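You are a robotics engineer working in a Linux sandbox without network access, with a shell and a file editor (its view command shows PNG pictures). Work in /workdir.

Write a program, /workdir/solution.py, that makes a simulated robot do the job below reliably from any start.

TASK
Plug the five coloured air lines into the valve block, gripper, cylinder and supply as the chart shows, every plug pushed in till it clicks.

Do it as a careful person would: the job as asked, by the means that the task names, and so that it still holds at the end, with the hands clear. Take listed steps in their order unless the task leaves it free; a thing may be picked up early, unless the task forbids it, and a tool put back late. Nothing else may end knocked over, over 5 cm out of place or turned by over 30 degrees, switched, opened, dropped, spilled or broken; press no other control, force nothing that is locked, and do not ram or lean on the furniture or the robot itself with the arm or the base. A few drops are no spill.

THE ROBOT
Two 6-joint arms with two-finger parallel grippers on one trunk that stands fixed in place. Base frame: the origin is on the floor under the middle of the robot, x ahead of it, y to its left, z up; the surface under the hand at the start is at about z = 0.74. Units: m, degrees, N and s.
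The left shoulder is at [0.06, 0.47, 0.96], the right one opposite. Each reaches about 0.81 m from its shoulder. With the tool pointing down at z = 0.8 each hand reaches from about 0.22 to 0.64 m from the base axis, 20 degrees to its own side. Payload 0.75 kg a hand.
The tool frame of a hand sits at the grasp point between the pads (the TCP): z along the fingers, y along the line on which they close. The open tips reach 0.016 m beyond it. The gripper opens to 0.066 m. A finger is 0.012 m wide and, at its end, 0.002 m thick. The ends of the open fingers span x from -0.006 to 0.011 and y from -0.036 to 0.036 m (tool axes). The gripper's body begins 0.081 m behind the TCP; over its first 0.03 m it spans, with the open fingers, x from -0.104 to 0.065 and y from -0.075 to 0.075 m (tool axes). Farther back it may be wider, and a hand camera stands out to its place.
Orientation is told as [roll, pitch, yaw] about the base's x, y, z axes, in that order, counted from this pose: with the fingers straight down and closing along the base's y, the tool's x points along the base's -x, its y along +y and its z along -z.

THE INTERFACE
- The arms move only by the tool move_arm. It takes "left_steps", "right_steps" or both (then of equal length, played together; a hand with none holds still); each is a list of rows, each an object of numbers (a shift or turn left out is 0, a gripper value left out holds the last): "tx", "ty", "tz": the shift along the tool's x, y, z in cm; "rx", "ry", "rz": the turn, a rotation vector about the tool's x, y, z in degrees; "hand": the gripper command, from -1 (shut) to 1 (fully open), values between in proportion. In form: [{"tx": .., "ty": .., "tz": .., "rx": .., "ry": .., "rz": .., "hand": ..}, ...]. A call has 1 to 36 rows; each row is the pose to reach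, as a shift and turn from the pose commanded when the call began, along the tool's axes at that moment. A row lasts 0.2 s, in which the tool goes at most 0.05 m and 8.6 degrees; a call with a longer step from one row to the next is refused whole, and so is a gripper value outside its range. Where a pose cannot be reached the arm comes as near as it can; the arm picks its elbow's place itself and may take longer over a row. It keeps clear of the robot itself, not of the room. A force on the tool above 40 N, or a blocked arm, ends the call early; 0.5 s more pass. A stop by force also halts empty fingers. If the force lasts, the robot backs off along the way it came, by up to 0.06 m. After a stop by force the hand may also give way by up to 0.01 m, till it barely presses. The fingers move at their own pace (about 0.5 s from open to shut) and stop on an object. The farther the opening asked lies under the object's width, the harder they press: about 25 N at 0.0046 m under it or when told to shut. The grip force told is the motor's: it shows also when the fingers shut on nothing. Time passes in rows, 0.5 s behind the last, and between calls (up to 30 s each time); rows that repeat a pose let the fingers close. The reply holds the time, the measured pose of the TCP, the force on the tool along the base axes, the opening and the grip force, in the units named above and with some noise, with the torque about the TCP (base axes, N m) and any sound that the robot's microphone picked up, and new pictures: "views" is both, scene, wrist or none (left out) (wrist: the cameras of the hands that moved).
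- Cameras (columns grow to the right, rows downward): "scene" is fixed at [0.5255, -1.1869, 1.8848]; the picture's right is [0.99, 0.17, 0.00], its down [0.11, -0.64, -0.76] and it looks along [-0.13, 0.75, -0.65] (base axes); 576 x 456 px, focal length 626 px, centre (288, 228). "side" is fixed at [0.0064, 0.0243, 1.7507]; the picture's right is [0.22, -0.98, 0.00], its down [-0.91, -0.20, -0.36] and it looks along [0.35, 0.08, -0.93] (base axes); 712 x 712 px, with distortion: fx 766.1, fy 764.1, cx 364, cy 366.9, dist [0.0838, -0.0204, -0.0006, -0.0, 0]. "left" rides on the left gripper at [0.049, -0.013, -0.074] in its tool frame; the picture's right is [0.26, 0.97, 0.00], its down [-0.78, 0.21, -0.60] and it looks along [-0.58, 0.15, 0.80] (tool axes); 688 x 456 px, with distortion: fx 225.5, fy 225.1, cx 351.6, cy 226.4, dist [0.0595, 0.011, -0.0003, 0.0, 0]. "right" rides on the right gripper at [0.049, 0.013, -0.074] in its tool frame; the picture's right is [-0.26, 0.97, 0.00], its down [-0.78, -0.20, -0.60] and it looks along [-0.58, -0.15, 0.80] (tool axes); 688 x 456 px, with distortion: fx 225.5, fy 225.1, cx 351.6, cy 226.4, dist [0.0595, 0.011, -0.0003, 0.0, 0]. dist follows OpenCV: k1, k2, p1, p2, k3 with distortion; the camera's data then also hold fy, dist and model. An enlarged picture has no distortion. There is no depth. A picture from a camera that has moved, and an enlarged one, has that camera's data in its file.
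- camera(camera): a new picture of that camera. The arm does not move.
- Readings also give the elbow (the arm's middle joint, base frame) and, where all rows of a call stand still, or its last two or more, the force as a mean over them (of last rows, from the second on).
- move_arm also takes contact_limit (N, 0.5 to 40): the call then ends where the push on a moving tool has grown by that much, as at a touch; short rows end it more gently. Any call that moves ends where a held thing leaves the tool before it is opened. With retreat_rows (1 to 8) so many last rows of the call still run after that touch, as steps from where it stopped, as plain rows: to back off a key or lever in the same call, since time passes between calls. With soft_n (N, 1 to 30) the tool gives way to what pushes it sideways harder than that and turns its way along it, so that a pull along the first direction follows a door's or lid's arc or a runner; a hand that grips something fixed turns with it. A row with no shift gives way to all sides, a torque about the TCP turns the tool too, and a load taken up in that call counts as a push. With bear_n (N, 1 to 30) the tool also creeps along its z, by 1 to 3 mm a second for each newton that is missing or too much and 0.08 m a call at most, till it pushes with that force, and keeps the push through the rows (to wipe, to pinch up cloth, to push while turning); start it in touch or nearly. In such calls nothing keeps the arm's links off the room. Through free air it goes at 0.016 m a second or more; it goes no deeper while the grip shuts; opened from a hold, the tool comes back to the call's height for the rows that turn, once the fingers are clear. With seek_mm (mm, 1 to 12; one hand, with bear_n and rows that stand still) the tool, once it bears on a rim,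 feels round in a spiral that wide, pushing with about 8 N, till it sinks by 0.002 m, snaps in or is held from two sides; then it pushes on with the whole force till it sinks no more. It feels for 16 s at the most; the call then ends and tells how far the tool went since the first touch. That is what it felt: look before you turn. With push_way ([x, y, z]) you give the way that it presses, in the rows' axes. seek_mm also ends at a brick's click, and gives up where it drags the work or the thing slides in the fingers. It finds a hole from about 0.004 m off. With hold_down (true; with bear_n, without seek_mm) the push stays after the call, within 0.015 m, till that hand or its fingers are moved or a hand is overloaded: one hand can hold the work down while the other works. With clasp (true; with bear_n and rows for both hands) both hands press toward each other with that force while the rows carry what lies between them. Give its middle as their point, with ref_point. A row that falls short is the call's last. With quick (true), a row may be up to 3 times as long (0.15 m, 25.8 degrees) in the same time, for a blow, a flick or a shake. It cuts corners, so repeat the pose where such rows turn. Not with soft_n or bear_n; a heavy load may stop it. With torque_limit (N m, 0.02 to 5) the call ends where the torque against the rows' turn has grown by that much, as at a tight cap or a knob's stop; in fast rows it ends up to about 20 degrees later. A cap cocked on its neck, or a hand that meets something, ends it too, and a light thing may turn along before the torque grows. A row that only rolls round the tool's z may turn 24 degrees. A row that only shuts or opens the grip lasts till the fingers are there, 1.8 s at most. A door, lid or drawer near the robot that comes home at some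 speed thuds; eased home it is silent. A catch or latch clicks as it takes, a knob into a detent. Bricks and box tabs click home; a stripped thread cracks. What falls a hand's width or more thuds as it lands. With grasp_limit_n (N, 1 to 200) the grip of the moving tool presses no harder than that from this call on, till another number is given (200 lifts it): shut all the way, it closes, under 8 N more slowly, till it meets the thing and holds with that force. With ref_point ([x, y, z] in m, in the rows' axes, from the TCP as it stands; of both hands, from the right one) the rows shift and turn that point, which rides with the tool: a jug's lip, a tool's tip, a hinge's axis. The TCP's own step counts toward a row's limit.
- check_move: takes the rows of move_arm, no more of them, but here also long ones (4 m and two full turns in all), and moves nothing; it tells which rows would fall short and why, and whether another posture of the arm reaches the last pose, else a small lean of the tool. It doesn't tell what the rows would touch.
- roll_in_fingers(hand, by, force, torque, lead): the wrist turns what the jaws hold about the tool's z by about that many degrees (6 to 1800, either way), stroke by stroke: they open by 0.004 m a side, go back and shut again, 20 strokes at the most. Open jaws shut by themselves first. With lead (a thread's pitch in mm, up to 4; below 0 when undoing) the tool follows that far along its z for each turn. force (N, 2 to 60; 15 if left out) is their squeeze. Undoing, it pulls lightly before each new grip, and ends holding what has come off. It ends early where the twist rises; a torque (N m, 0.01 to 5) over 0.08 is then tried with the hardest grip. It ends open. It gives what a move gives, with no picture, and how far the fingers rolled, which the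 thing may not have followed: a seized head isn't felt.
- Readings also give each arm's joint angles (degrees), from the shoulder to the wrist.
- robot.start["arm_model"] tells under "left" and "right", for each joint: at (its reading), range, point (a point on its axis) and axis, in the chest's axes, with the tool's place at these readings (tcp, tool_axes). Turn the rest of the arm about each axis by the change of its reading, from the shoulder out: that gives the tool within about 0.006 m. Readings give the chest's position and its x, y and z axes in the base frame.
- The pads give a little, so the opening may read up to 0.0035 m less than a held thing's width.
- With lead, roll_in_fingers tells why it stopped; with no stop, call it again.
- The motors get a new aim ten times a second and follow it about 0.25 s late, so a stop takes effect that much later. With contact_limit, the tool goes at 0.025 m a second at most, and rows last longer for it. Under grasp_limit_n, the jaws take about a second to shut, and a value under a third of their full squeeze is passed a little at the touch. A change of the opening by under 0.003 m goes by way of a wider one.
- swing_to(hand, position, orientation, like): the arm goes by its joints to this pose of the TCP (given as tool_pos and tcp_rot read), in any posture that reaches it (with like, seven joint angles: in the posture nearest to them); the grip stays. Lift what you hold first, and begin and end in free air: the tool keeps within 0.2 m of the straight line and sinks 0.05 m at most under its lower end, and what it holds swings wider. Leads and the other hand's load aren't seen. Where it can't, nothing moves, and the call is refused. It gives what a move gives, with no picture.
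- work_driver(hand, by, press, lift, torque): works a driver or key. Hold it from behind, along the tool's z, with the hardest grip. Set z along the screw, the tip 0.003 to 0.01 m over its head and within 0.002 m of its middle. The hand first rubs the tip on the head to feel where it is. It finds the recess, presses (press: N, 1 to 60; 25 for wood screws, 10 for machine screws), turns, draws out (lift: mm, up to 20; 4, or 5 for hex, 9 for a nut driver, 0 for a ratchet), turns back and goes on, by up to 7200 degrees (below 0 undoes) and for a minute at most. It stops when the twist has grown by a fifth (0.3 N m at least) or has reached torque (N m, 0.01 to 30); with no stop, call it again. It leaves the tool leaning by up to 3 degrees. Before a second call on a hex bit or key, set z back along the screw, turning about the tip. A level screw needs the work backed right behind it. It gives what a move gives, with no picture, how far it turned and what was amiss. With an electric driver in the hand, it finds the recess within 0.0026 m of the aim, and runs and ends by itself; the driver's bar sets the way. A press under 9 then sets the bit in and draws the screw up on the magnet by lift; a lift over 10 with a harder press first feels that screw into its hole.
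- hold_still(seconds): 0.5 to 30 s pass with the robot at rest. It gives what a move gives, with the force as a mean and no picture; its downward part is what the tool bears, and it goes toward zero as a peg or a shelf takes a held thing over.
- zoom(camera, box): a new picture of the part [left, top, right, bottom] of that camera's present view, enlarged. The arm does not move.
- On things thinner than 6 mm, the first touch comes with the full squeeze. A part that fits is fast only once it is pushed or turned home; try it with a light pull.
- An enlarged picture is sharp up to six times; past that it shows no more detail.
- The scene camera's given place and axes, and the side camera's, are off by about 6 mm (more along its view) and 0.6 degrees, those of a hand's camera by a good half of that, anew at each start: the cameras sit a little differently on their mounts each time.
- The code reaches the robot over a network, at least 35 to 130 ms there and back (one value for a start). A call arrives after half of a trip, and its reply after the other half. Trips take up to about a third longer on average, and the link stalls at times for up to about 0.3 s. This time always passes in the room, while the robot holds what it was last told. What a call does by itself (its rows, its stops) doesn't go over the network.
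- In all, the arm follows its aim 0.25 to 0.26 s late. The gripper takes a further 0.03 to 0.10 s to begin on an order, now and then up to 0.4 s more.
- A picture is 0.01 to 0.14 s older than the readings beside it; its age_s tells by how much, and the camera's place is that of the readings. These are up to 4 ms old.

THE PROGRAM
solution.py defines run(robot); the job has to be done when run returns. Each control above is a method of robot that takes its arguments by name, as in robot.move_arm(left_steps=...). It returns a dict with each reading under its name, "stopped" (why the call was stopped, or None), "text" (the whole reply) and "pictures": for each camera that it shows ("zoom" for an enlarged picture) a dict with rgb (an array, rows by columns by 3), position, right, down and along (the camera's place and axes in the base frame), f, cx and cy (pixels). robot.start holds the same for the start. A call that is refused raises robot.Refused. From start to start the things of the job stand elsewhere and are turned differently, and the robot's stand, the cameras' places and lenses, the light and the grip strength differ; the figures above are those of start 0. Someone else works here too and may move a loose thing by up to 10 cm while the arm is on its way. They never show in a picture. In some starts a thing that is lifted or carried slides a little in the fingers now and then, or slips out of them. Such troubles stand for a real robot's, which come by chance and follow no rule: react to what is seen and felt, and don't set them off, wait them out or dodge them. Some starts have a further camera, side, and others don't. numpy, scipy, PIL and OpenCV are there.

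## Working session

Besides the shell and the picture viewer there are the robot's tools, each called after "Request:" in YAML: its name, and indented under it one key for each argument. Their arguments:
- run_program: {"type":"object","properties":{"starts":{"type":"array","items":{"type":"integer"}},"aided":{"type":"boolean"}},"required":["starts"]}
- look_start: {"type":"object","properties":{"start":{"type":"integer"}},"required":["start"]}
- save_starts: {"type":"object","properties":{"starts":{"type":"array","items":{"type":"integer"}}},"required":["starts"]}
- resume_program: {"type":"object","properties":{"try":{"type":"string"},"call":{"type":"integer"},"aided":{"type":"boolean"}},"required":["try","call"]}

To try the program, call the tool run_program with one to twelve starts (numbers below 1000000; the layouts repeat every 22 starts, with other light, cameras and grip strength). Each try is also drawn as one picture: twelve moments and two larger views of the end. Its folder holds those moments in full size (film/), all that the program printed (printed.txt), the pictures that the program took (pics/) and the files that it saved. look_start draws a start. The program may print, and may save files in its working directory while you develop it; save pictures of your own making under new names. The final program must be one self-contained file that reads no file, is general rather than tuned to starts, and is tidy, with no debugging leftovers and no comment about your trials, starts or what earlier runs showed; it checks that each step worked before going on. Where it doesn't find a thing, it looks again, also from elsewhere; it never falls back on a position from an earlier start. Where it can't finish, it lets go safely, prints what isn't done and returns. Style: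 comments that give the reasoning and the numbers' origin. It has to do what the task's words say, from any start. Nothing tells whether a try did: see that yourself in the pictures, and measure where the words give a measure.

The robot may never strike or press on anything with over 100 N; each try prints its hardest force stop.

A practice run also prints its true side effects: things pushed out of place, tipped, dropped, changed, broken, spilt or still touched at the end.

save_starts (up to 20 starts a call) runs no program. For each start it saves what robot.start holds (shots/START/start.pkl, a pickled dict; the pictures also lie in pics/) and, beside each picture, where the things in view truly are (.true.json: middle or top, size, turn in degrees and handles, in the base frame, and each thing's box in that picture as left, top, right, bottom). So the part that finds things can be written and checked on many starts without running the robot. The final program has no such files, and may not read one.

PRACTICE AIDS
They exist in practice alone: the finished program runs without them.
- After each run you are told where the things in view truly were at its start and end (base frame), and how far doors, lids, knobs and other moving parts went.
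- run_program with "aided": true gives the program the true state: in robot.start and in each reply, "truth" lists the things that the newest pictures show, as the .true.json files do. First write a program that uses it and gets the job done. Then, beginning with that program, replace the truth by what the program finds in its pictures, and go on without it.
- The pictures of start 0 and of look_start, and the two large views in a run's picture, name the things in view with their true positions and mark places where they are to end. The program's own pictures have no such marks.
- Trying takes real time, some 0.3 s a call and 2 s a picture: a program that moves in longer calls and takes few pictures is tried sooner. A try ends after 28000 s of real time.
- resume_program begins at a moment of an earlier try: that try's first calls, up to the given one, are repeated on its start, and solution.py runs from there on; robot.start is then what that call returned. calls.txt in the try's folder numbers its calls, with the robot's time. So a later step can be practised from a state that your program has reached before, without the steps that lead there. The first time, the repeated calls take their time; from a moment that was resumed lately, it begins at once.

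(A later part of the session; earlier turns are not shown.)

Request:
run_program:
  starts: [330,331,332,333,334,335,336,337,338,339,340]

```text
start 330: the program ran to its end; ended at 598 s after 445 calls; force stops 0; side effects: none; picture: runs/041_start330/film.png
truly, at the start (base frame, m): red air line middle [0.243, 0.086, 0.743]; red hose plug middle [0.259, 0.322, 0.747], turned -13.0 degrees; red hose plug middle [0.227, -0.151, 0.747], turned -12.0 degrees; blue air line middle [0.32, 0.213, 0.743]; blue hose plug middle [0.339, 0.45, 0.747], turned -12.0 degrees; blue hose plug middle [0.301, -0.023, 0.747], turned -13.0 degrees; yellow air line middle [0.411, 0.201, 0.743]; yellow hose plug middle [0.373, 0.436, 0.747], turned 4.0 degrees; yellow hose plug middle [0.45, -0.033, 0.747], turned 5.0 degrees; black air line middle [0.441, 0.01, 0.743]; black hose plug middle [0.451, 0.247, 0.747], turned -6.0 degrees; black hose plug middle [0.424, -0.227, 0.747], turned -11.0 degrees; green air line middle [0.468, 0.162, 0.743]; green hose plug middle [0.442, 0.397, 0.747], turned -3.0 degrees; green hose plug middle [0.494, -0.074, 0.747], turned -2.0 degrees; model finger middle [0.355, -0.4, 0.769], turned -90.0 degrees
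truly, at the end (base frame, m): red air line middle [0.373, -0.047, 0.761]; red hose plug middle [0.489, 0.058, 0.78], turned -90.0 degrees; red hose plug middle [0.489, -0.155, 0.78], turned -93.0 degrees; blue air line middle [0.367, 0.234, 0.761]; blue hose plug middle [0.489, 0.268, 0.78], turned 120.0 degrees; blue hose plug middle [0.488, 0.184, 0.779], turned 178.0 degrees; yellow air line middle [0.388, 0.245, 0.756]; yellow hose plug middle [0.489, 0.39, 0.78], turned -40.0 degrees; yellow hose plug middle [0.489, 0.101, 0.779], turned -147.0 degrees; black air line middle [0.368, -0.049, 0.758]; black hose plug middle [0.489, 0.016, 0.78], turned -82.0 degrees; black hose plug middle [0.489, -0.095, 0.78], turned 50.0 degrees; green air line middle [0.369, 0.225, 0.759]; green hose plug middle [0.488, 0.312, 0.78], turned 106.0 degrees; green hose plug middle [0.489, 0.142, 0.781], turned -8.0 degrees; model forearm middle [0.441, -0.494, 0.922], turned to 120.0 degrees (shut 0.0, open 120.0)
truly, parts that move: model forearm turns from 0 (shut) to 120 (open) degrees: 120 at the start, 120 to 120 on the way, 120 at the end
All ten plugs have clicked in.

start 331: the program ran to its end; ended at 682 s after 483 calls; force stops 0; side effects: none; picture: runs/041_start331/film.png
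truly, at the start (base frame, m): red air line middle [0.251, -0.168, 0.743]; red hose plug middle [0.267, 0.069, 0.747], turned -13.0 degrees; red hose plug middle [0.235, -0.404, 0.747], turned -12.0 degrees; blue air line middle [0.435, 0.01, 0.743]; blue hose plug middle [0.387, 0.242, 0.747], turned 4.0 degrees; blue hose plug middle [0.495, -0.219, 0.747], turned -67.0 degrees; yellow air line middle [0.333, -0.172, 0.743]; yellow hose plug middle [0.341, 0.065, 0.747], turned -11.0 degrees; yellow hose plug middle [0.324, -0.409, 0.747], turned -10.0 degrees; black air line middle [0.475, -0.183, 0.743]; black hose plug middle [0.479, 0.054, 0.747], turned -9.0 degrees; black hose plug middle [0.472, -0.42, 0.747], turned -6.0 degrees; green air line middle [0.383, -0.085, 0.743]; green hose plug middle [0.382, 0.152, 0.747], turned -8.0 degrees; green hose plug middle [0.385, -0.322, 0.747], turned -7.0 degrees; model forearm middle [0.441, -0.694, 0.922], turned to 120.0 degrees (shut 0.0, open 120.0)
truly, at the end (base frame, m): red air line middle [0.373, -0.247, 0.761]; red hose plug middle [0.489, -0.142, 0.78], turned -62.0 degrees; red hose plug middle [0.489, -0.355, 0.78], turned -88.0 degrees; blue air line middle [0.378, -0.012, 0.759]; blue hose plug middle [0.489, 0.067, 0.78], turned 92.0 degrees; blue hose plug middle [0.489, -0.016, 0.78], turned -90.0 degrees; yellow air line middle [0.389, 0.044, 0.759]; yellow hose plug middle [0.489, 0.19, 0.78], turned 102.0 degrees; yellow hose plug middle [0.489, -0.1, 0.78], turned 116.0 degrees; black air line middle [0.368, -0.252, 0.758]; black hose plug middle [0.489, -0.184, 0.78], turned -74.0 degrees; black hose plug middle [0.488, -0.295, 0.78], turned 107.0 degrees; green air line middle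 [0.383, -0.005, 0.755]; green hose plug middle [0.489, 0.112, 0.78], turned -11.0 degrees; green hose plug middle [0.489, -0.058, 0.78], turned 111.0 degrees; red thumb nut middle [0.272, 0.44, 0.747], turned -90.0 degrees
truly, parts that move: model forearm turns from 0 (shut) to 120 (open) degrees: 120 at the start, 120 to 120 on the way, 120 at the end
All ten plugs have clicked in.

start 332: the program ran to its end; ended at 563 s after 406 calls; force stops 0; side effects: none; picture: runs/041_start332/film.png
truly, at the start (base frame, m): red air line middle [0.318, -0.027, 0.743]; red hose plug middle [0.312, 0.211, 0.747], turned -5.0 degrees; red hose plug middle [0.327, -0.264, 0.747], turned 1.0 degrees; blue air line middle [0.277, 0.036, 0.743]; blue hose plug middle [0.272, 0.273, 0.747], turned -7.0 degrees; blue hose plug middle [0.281, -0.202, 0.747], turned -7.0 degrees; yellow air line middle [0.404, 0.04, 0.744]; yellow hose plug middle [0.456, 0.269, 0.747], turned -6.0 degrees; yellow hose plug middle [0.332, -0.185, 0.747], turned 168.0 degrees; black air line middle [0.379, 0.018, 0.743]; black hose plug middle [0.356, 0.254, 0.747], turned -8.0 degrees; black hose plug middle [0.398, -0.217, 0.747], turned -14.0 degrees; green air line middle [0.409, 0.148, 0.744]; green hose plug middle [0.398, 0.382, 0.747], turned -19.0 degrees; green hose plug middle [0.446, -0.085, 0.747], turned -3.0 degrees; air line chart middle [0.71, 0.091, 0.873], turned -84.0 degrees
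truly, at the end (base frame, m): red air line middle [0.375, -0.094, 0.758]; red hose plug middle [0.489, 0.009, 0.78], turned 113.0 degrees; red hose plug middle [0.489, -0.205, 0.78], turned -170.0 degrees; blue air line middle [0.369, 0.166, 0.759]; blue hose plug middle [0.489, 0.218, 0.78], turned -26.0 degrees; blue hose plug middle [0.489, 0.134, 0.78], turned -42.0 degrees; yellow air line middle [0.387, 0.193, 0.757]; yellow hose plug middle [0.488, 0.34, 0.78], turned -91.0 degrees; yellow hose plug middle [0.489, 0.05, 0.78], turned -92.0 degrees; black air line middle [0.376, -0.118, 0.76]; black hose plug middle [0.489, -0.034, 0.78], turned 77.0 degrees; black hose plug middle [0.489, -0.145, 0.78], turned -8.0 degrees; green air line middle [0.383, 0.202, 0.758]; green hose plug middle [0.489, 0.262, 0.78], turned -15.0 degrees; green hose plug middle [0.489, 0.092, 0.78], turned -89.0 degrees; model forearm middle [0.441, -0.544, 0.922], turned to 120.0 degrees (shut 0.0, open 120.0)
truly, parts that move: model forearm turns from 0 (shut) to 120 (open) degrees: 120 at the start, 120 to 120 on the way, 120 at the end
All ten plugs have clicked in.

start 333: the program ran to its end; ended at 609 s after 432 calls; force stops 0; side effects: none; picture: runs/041_start333/film.png
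truly, at the start (base frame, m): red air line middle [0.278, -0.1, 0.743]; red hose plug middle [0.279, 0.137, 0.747], turned -9.0 degrees; red hose plug middle [0.277, -0.337, 0.747], turned -9.0 degrees; blue air line middle [0.339, -0.076, 0.743]; blue hose plug middle [0.339, 0.162, 0.747], turned -8.0 degrees; blue hose plug middle [0.338, -0.313, 0.747], turned -8.0 degrees; yellow air line middle [0.45, 0.044, 0.744]; yellow hose plug middle [0.406, 0.277, 0.747], turned 0.0 degrees; yellow hose plug middle [0.509, -0.186, 0.747], turned -69.0 degrees; black air line middle [0.445, -0.115, 0.743]; black hose plug middle [0.495, 0.111, 0.747], turned -9.0 degrees; black hose plug middle [0.402, -0.343, 0.747], turned -15.0 degrees; green air line middle [0.487, -0.146, 0.744]; green hose plug middle [0.45, 0.069, 0.747], turned -54.0 degrees; green hose plug middle [0.487, -0.377, 0.747], turned 3.0 degrees; model finger middle [0.449, -0.6, 0.769], turned -90.0 degrees
truly, at the end (base frame, m): red air line middle [0.424, -0.246, 0.758]; red hose plug middle [0.539, -0.142, 0.78], turned -18.0 degrees; red hose plug middle [0.538, -0.355, 0.78], turned -137.0 degrees; blue air line middle [0.418, 0.028, 0.76]; blue hose plug middle [0.539, 0.068, 0.779], turned -67.0 degrees; blue hose plug middle [0.539, -0.016, 0.78], turned -90.0 degrees; yellow air line middle [0.439, 0.041, 0.757]; yellow hose plug middle [0.539, 0.19, 0.78], turned -89.0 degrees; yellow hose plug middle [0.539, -0.1, 0.78], turned 157.0 degrees; black air line middle [0.434, -0.278, 0.757]; black hose plug middle [0.539, -0.184, 0.78], turned -50.0 degrees; black hose plug middle [0.539, -0.295, 0.78], turned 173.0 degrees; green air line middle [0.424, 0.008, 0.759]; green hose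 plug middle [0.539, 0.112, 0.78], turned -91.0 degrees; green hose plug middle [0.539, -0.058, 0.78], turned -100.0 degrees; red thumb nut middle [0.322, 0.44, 0.747], turned -90.0 degrees
All ten plugs have clicked in.

start 334: the program ran to its end; ended at 637 s after 473 calls; force stops 0; side effects: none; picture: runs/041_start334/film.png
truly, at the start (base frame, m): red air line middle [0.304, -0.003, 0.743]; red hose plug middle [0.298, 0.234, 0.747], turned -7.0 degrees; red hose plug middle [0.309, -0.24, 0.747], turned -7.0 degrees; blue air line middle [0.345, 0.032, 0.743]; blue hose plug middle [0.347, 0.27, 0.747], turned -8.0 degrees; blue hose plug middle [0.342, -0.205, 0.747], turned -9.0 degrees; yellow air line middle [0.502, 0.141, 0.743]; yellow hose plug middle [0.523, 0.378, 0.747], turned -14.0 degrees; yellow hose plug middle [0.48, -0.095, 0.747], turned -13.0 degrees; black air line middle [0.504, -0.09, 0.743]; black hose plug middle [0.522, 0.146, 0.747], turned -12.0 degrees; black hose plug middle [0.486, -0.327, 0.747], turned -12.0 degrees; green air line middle [0.451, 0.047, 0.743]; green hose plug middle [0.468, 0.284, 0.747], turned -12.0 degrees; green hose plug middle [0.435, -0.189, 0.747], turned -12.0 degrees
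truly, at the end (base frame, m): red air line middle [0.424, -0.148, 0.758]; red hose plug middle [0.539, -0.042, 0.78], turned 79.0 degrees; red hose plug middle [0.539, -0.255, 0.779], turned -171.0 degrees; blue air line middle [0.417, 0.126, 0.759]; blue hose plug middle [0.538, 0.168, 0.78], turned 54.0 degrees; blue hose plug middle [0.538, 0.084, 0.779], turned -171.0 degrees; yellow air line middle [0.444, 0.135, 0.757]; yellow hose plug middle [0.539, 0.29, 0.779], turned 72.0 degrees; yellow hose plug middle [0.539, 0.0, 0.78], turned 89.0 degrees; black air line middle [0.427, -0.172, 0.758]; black hose plug middle [0.539, -0.084, 0.779], turned -70.0 degrees; black hose plug middle [0.539, -0.195, 0.78], turned 103.0 degrees; green air line middle [0.433, 0.127, 0.758]; green hose plug middle [0.539, 0.212, 0.78], turned -72.0 degrees; green hose plug middle [0.538, 0.041, 0.78], turned -89.0 degrees; model forearm middle [0.491, -0.594, 0.922], turned to 120.0 degrees (shut 0.0, open 120.0)
truly, parts that move: model forearm turns from 0 (shut) to 120 (open) degrees: 120 at the start, 120 to 120 on the way, 120 at the end
Trying again, as the black plug does not show in the fingers as it should.
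All ten plugs have clicked in.

start 335: the program ran to its end; ended at 581 s after 438 calls; force stops 0; side effects: none; picture: runs/041_start335/film.png
truly, at the start (base frame, m): red air line middle [0.262, 0.027, 0.743]; red hose plug middle [0.266, 0.264, 0.747], turned -10.0 degrees; red hose plug middle [0.258, -0.21, 0.747], turned -9.0 degrees; blue air line middle [0.302, 0.176, 0.743]; blue hose plug middle [0.299, 0.413, 0.747], turned -7.0 degrees; blue hose plug middle [0.303, -0.062, 0.747], turned -8.0 degrees; yellow air line middle [0.442, 0.012, 0.743]; yellow hose plug middle [0.434, 0.25, 0.747], turned -7.0 degrees; yellow hose plug middle [0.448, -0.225, 0.747], turned -6.0 degrees; black air line middle [0.359, 0.038, 0.743]; black hose plug middle [0.366, 0.275, 0.747], turned -12.0 degrees; black hose plug middle [0.36, -0.199, 0.747], turned -7.0 degrees; green air line middle [0.375, 0.121, 0.743]; green hose plug middle [0.333, 0.354, 0.747], turned 2.0 degrees; green hose plug middle [0.418, -0.113, 0.747], turned 4.0 degrees; air line chart middle [0.674, -0.038, 0.873], turned -89.0 degrees
truly, at the end (base frame, m): red air line middle [0.374, -0.097, 0.76]; red hose plug middle [0.488, 0.008, 0.78], turned -88.0 degrees; red hose plug middle [0.489, -0.205, 0.779], turned 180.0 degrees; blue air line middle [0.368, 0.174, 0.759]; blue hose plug middle [0.489, 0.218, 0.78], turned -34.0 degrees; blue hose plug middle [0.489, 0.134, 0.78], turned -19.0 degrees; yellow air line middle [0.389, 0.194, 0.757]; yellow hose plug middle [0.488, 0.34, 0.78], turned 55.0 degrees; yellow hose plug middle [0.489, 0.05, 0.78], turned 52.0 degrees; black air line middle [0.374, -0.112, 0.757]; black hose plug middle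 [0.489, -0.034, 0.78], turned -90.0 degrees; black hose plug middle [0.489, -0.145, 0.78], turned 96.0 degrees; green air line middle [0.373, 0.158, 0.757]; green hose plug middle [0.489, 0.262, 0.78], turned 61.0 degrees; green hose plug middle [0.489, 0.092, 0.78], turned 120.0 degrees; model forearm middle [0.441, -0.544, 0.922], turned to 120.0 degrees (shut 0.0, open 120.0)
truly, parts that move: model forearm turns from 0 (shut) to 120 (open) degrees: 120 at the start, 120 to 120 on the way, 120 at the end
All ten plugs have clicked in.

start 336: the program ran to its end; ended at 627 s after 463 calls; force stops 1, the hardest at 40 N; side effects: none; picture: runs/041_start336/film.png
truly, at the start (base frame, m): red air line middle [0.287, -0.083, 0.743]; red hose plug middle [0.292, 0.154, 0.747], turned -8.0 degrees; red hose plug middle [0.281, -0.32, 0.747], turned -8.0 degrees; blue air line middle [0.311, 0.027, 0.743]; blue hose plug middle [0.325, 0.263, 0.747], turned -10.0 degrees; blue hose plug middle [0.297, -0.21, 0.747], turned -10.0 degrees; yellow air line middle [0.465, 0.089, 0.743]; yellow hose plug middle [0.423, 0.323, 0.747], turned 1.0 degrees; yellow hose plug middle [0.506, -0.144, 0.747], turned 2.0 degrees; black air line middle [0.437, -0.099, 0.743]; black hose plug middle [0.408, 0.136, 0.747], turned -1.0 degrees; black hose plug middle [0.465, -0.335, 0.747], turned -1.0 degrees; green air line middle [0.523, -0.031, 0.743]; green hose plug middle [0.529, 0.206, 0.747], turned -9.0 degrees; green hose plug middle [0.518, -0.269, 0.747], turned -9.0 degrees; finger tip middle [0.387, 0.515, 0.749], turned -100.0 degrees
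truly, at the end (base frame, m): red air line middle [0.424, -0.147, 0.759]; red hose plug middle [0.539, -0.042, 0.779], turned 25.0 degrees; red hose plug middle [0.539, -0.255, 0.779], turned -165.0 degrees; blue air line middle [0.42, 0.116, 0.761]; blue hose plug middle [0.539, 0.168, 0.78], turned 139.0 degrees; blue hose plug middle [0.539, 0.084, 0.781], turned 52.0 degrees; yellow air line middle [0.438, 0.144, 0.761]; yellow hose plug middle [0.539, 0.29, 0.78], turned 179.0 degrees; yellow hose plug middle [0.538, -0.001, 0.78], turned 107.0 degrees; black air line middle [0.418, -0.144, 0.757]; black hose plug middle [0.539, -0.084, 0.779], turned -8.0 degrees; black hose plug middle [0.539, -0.195, 0.78], turned 87.0 degrees; green air line middle [0.424, 0.104, 0.757]; green hose plug middle [0.538, 0.212, 0.781], turned 96.0 degrees; green hose plug middle [0.539, 0.041, 0.78], turned -90.0 degrees; model forearm middle [0.491, -0.594, 0.922], turned to 120.0 degrees (shut 0.0, open 120.0)
truly, parts that move: model forearm turns from 0 (shut) to 120 (open) degrees: 120 at the start, 120 to 120 on the way, 120 at the end
All ten plugs have clicked in.

start 337: the program ran to its end; ended at 638 s after 474 calls; force stops 0; side effects: none; picture: runs/041_start337/film.png
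truly, at the start (base frame, m): red air line middle [0.279, -0.186, 0.744]; red hose plug middle [0.318, 0.047, 0.747], turned -18.0 degrees; red hose plug middle [0.248, -0.421, 0.747], turned -12.0 degrees; blue air line middle [0.281, -0.12, 0.743]; blue hose plug middle [0.29, 0.11, 0.747], turned -25.0 degrees; blue hose plug middle [0.298, -0.354, 0.747], turned -10.0 degrees; yellow air line middle [0.325, -0.018, 0.743]; yellow hose plug middle [0.334, 0.219, 0.747], turned -11.0 degrees; yellow hose plug middle [0.315, -0.255, 0.747], turned -10.0 degrees; black air line middle [0.463, -0.096, 0.743]; black hose plug middle [0.466, 0.141, 0.747], turned -5.0 degrees; black hose plug middle [0.459, -0.334, 0.747], turned -5.0 degrees; green air line middle [0.413, 0.038, 0.743]; green hose plug middle [0.399, 0.275, 0.747], turned 2.0 degrees; green hose plug middle [0.391, -0.196, 0.747], turned -19.0 degrees; air line chart middle [0.69, -0.018, 0.873], turned -86.0 degrees
truly, at the end (base frame, m): red air line middle [0.374, -0.246, 0.76]; red hose plug middle [0.489, -0.142, 0.78], turned 80.0 degrees; red hose plug middle [0.489, -0.355, 0.78], turned -82.0 degrees; blue air line middle [0.37, 0.011, 0.758]; blue hose plug middle [0.489, 0.068, 0.779], turned 7.0 degrees; blue hose plug middle [0.488, -0.017, 0.78], turned -78.0 degrees; yellow air line middle [0.39, 0.038, 0.756]; yellow hose plug middle [0.488, 0.189, 0.78], turned 66.0 degrees; yellow hose plug middle [0.489, -0.1, 0.78], turned -92.0 degrees; black air line middle [0.373, -0.263, 0.758]; black hose plug middle [0.489, -0.184, 0.78], turned -60.0 degrees; black hose plug middle [0.488, -0.295, 0.78], turned 94.0 degrees; green air line middle [0.398, -0.009, 0.759]; green hose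 plug middle [0.489, 0.112, 0.78], turned -13.0 degrees; green hose plug middle [0.489, -0.059, 0.78], turned 50.0 degrees; red thumb nut middle [0.272, 0.44, 0.747], turned -90.0 degrees
All ten plugs have clicked in.

start 338: the program ran to its end; ended at 655 s after 460 calls; force stops 0; side effects: none; picture: runs/041_start338/film.png
truly, at the start (base frame, m): red air line middle [0.33, -0.054, 0.743]; red hose plug middle [0.325, 0.183, 0.747], turned -5.0 degrees; red hose plug middle [0.334, -0.291, 0.747], turned -6.0 degrees; blue air line middle [0.37, 0.185, 0.744]; blue hose plug middle [0.395, 0.42, 0.747], turned -16.0 degrees; blue hose plug middle [0.341, -0.051, 0.747], turned -29.0 degrees; yellow air line middle [0.356, 0.05, 0.743]; yellow hose plug middle [0.332, 0.286, 0.747], turned -4.0 degrees; yellow hose plug middle [0.373, -0.186, 0.747], turned -12.0 degrees; black air line middle [0.529, -0.033, 0.743]; black hose plug middle [0.541, 0.204, 0.747], turned -11.0 degrees; black hose plug middle [0.516, -0.27, 0.747], turned -11.0 degrees; green air line middle [0.463, 0.119, 0.743]; green hose plug middle [0.423, 0.352, 0.747], turned 2.0 degrees; green hose plug middle [0.504, -0.115, 0.747], turned 2.0 degrees; finger tip middle [0.387, 0.515, 0.749], turned -100.0 degrees
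truly, at the end (base frame, m): red air line middle [0.423, -0.149, 0.759]; red hose plug middle [0.538, -0.042, 0.78], turned 100.0 degrees; red hose plug middle [0.539, -0.255, 0.78], turned 159.0 degrees; blue air line middle [0.423, 0.128, 0.758]; blue hose plug middle [0.539, 0.168, 0.779], turned 20.0 degrees; blue hose plug middle [0.539, 0.084, 0.779], turned -167.0 degrees; yellow air line middle [0.436, 0.147, 0.763]; yellow hose plug middle [0.539, 0.29, 0.78], turned -11.0 degrees; yellow hose plug middle [0.539, 0.001, 0.779], turned -94.0 degrees; black air line middle [0.429, -0.173, 0.757]; black hose plug middle [0.539, -0.084, 0.78], turned 68.0 degrees; black hose plug middle [0.539, -0.195, 0.78], turned 103.0 degrees; green air line middle [0.42, 0.118, 0.756]; green hose plug middle [0.539, 0.212, 0.78], turned 5.0 degrees; green hose plug middle [0.538, 0.042, 0.78], turned -91.0 degrees; model forearm middle [0.491, -0.594, 0.922], turned to 120.0 degrees (shut 0.0, open 120.0)
truly, parts that move: model forearm turns from 0 (shut) to 120 (open) degrees: 120 at the start, 120 to 120 on the way, 120 at the end
All ten plugs have clicked in.

start 339: the program ran to its end; ended at 605 s after 453 calls; force stops 0; side effects: none; picture: runs/041_start339/film.png
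truly, at the start (base frame, m): red air line middle [0.255, 0.043, 0.743]; red hose plug middle [0.263, 0.28, 0.747], turned -11.0 degrees; red hose plug middle [0.245, -0.194, 0.747], turned -11.0 degrees; blue air line middle [0.404, 0.199, 0.743]; blue hose plug middle [0.377, 0.434, 0.747], turned -4.0 degrees; blue hose plug middle [0.443, -0.035, 0.747], turned 0.0 degrees; yellow air line middle [0.46, 0.04, 0.743]; yellow hose plug middle [0.477, 0.277, 0.747], turned -12.0 degrees; yellow hose plug middle [0.442, -0.196, 0.747], turned -12.0 degrees; black air line middle [0.384, 0.054, 0.744]; black hose plug middle [0.441, 0.277, 0.747], turned -2.0 degrees; black hose plug middle [0.358, -0.167, 0.747], turned -3.0 degrees; green air line middle [0.386, 0.072, 0.743]; green hose plug middle [0.367, 0.308, 0.747], turned -6.0 degrees; green hose plug middle [0.409, -0.163, 0.747], turned -9.0 degrees
truly, at the end (base frame, m): red air line middle [0.374, -0.047, 0.761]; red hose plug middle [0.489, 0.058, 0.78], turned 57.0 degrees; red hose plug middle [0.489, -0.155, 0.78], turned -93.0 degrees; blue air line middle [0.384, 0.208, 0.759]; blue hose plug middle [0.488, 0.268, 0.78], turned -91.0 degrees; blue hose plug middle [0.489, 0.184, 0.78], turned 102.0 degrees; yellow air line middle [0.389, 0.242, 0.758]; yellow hose plug middle [0.488, 0.39, 0.78], turned 91.0 degrees; yellow hose plug middle [0.488, 0.1, 0.779], turned -124.0 degrees; black air line middle [0.368, -0.048, 0.758]; black hose plug middle [0.488, 0.016, 0.781], turned -142.0 degrees; black hose plug middle [0.489, -0.095, 0.78], turned 158.0 degrees; green air line middle [0.374, 0.206, 0.757]; green hose plug middle [0.489, 0.312, 0.78], turned -126.0 degrees; green hose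 plug middle [0.489, 0.142, 0.78], turned -129.0 degrees; model forearm middle [0.441, -0.494, 0.922], turned to 120.0 degrees (shut 0.0, open 120.0)
truly, parts that move: model forearm turns from 0 (shut) to 120 (open) degrees: 120 at the start, 120 to 120 on the way, 120 at the end
Trying again, as the black plug sits in the fingers so that it can't reach D.
All ten plugs have clicked in.

start 340: the program ran to its end; ended at 628 s after 464 calls; force stops 0; side effects: none; picture: runs/041_start340/film.png
truly, at the start (base frame, m): red air line middle [0.251, -0.055, 0.744]; red hose plug middle [0.262, 0.179, 0.747], turned -95.0 degrees; red hose plug middle [0.26, -0.291, 0.747], turned -11.0 degrees; blue air line middle [0.254, 0.027, 0.743]; blue hose plug middle [0.229, 0.261, 0.747], turned -12.0 degrees; blue hose plug middle [0.279, -0.207, 0.747], turned -7.0 degrees; yellow air line middle [0.401, 0.131, 0.743]; yellow hose plug middle [0.368, 0.365, 0.747], turned -8.0 degrees; yellow hose plug middle [0.442, -0.102, 0.747], turned 3.0 degrees; black air line middle [0.464, 0.001, 0.743]; black hose plug middle [0.454, 0.238, 0.747], turned 16.0 degrees; black hose plug middle [0.472, -0.236, 0.747], turned -2.0 degrees; green air line middle [0.414, 0.032, 0.745]; green hose plug middle [0.484, 0.254, 0.748], turned -110.0 degrees; green hose plug middle [0.405, -0.2, 0.747], turned -6.0 degrees; snap-on finger middle [0.408, 0.566, 0.764], turned -96.0 degrees
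truly, at the end (base frame, m): red air line middle [0.374, -0.096, 0.762]; red hose plug middle [0.489, 0.008, 0.781], turned -104.0 degrees; red hose plug middle [0.489, -0.205, 0.78], turned 14.0 degrees; blue air line middle [0.368, 0.162, 0.758]; blue hose plug middle [0.489, 0.218, 0.779], turned -83.0 degrees; blue hose plug middle [0.489, 0.134, 0.78], turned -91.0 degrees; yellow air line middle [0.39, 0.191, 0.758]; yellow hose plug middle [0.488, 0.34, 0.78], turned -91.0 degrees; yellow hose plug middle [0.489, 0.049, 0.78], turned -89.0 degrees; black air line middle [0.369, -0.098, 0.758]; black hose plug middle [0.488, -0.034, 0.78], turned -88.0 degrees; black hose plug middle [0.489, -0.145, 0.78], turned 78.0 degrees; green air line middle [0.37, 0.173, 0.758]; green hose plug middle [0.489, 0.262, 0.78], turned 29.0 degrees; green hose plug middle [0.489, 0.092, 0.78], turned -106.0 degrees; model forearm middle [0.441, -0.544, 0.922], turned to 120.0 degrees (shut 0.0, open 120.0)
truly, parts that move: model forearm turns from 0 (shut) to 120 (open) degrees: 120 at the start, 120 to 120 on the way, 120 at the end
All ten plugs have clicked in.
```

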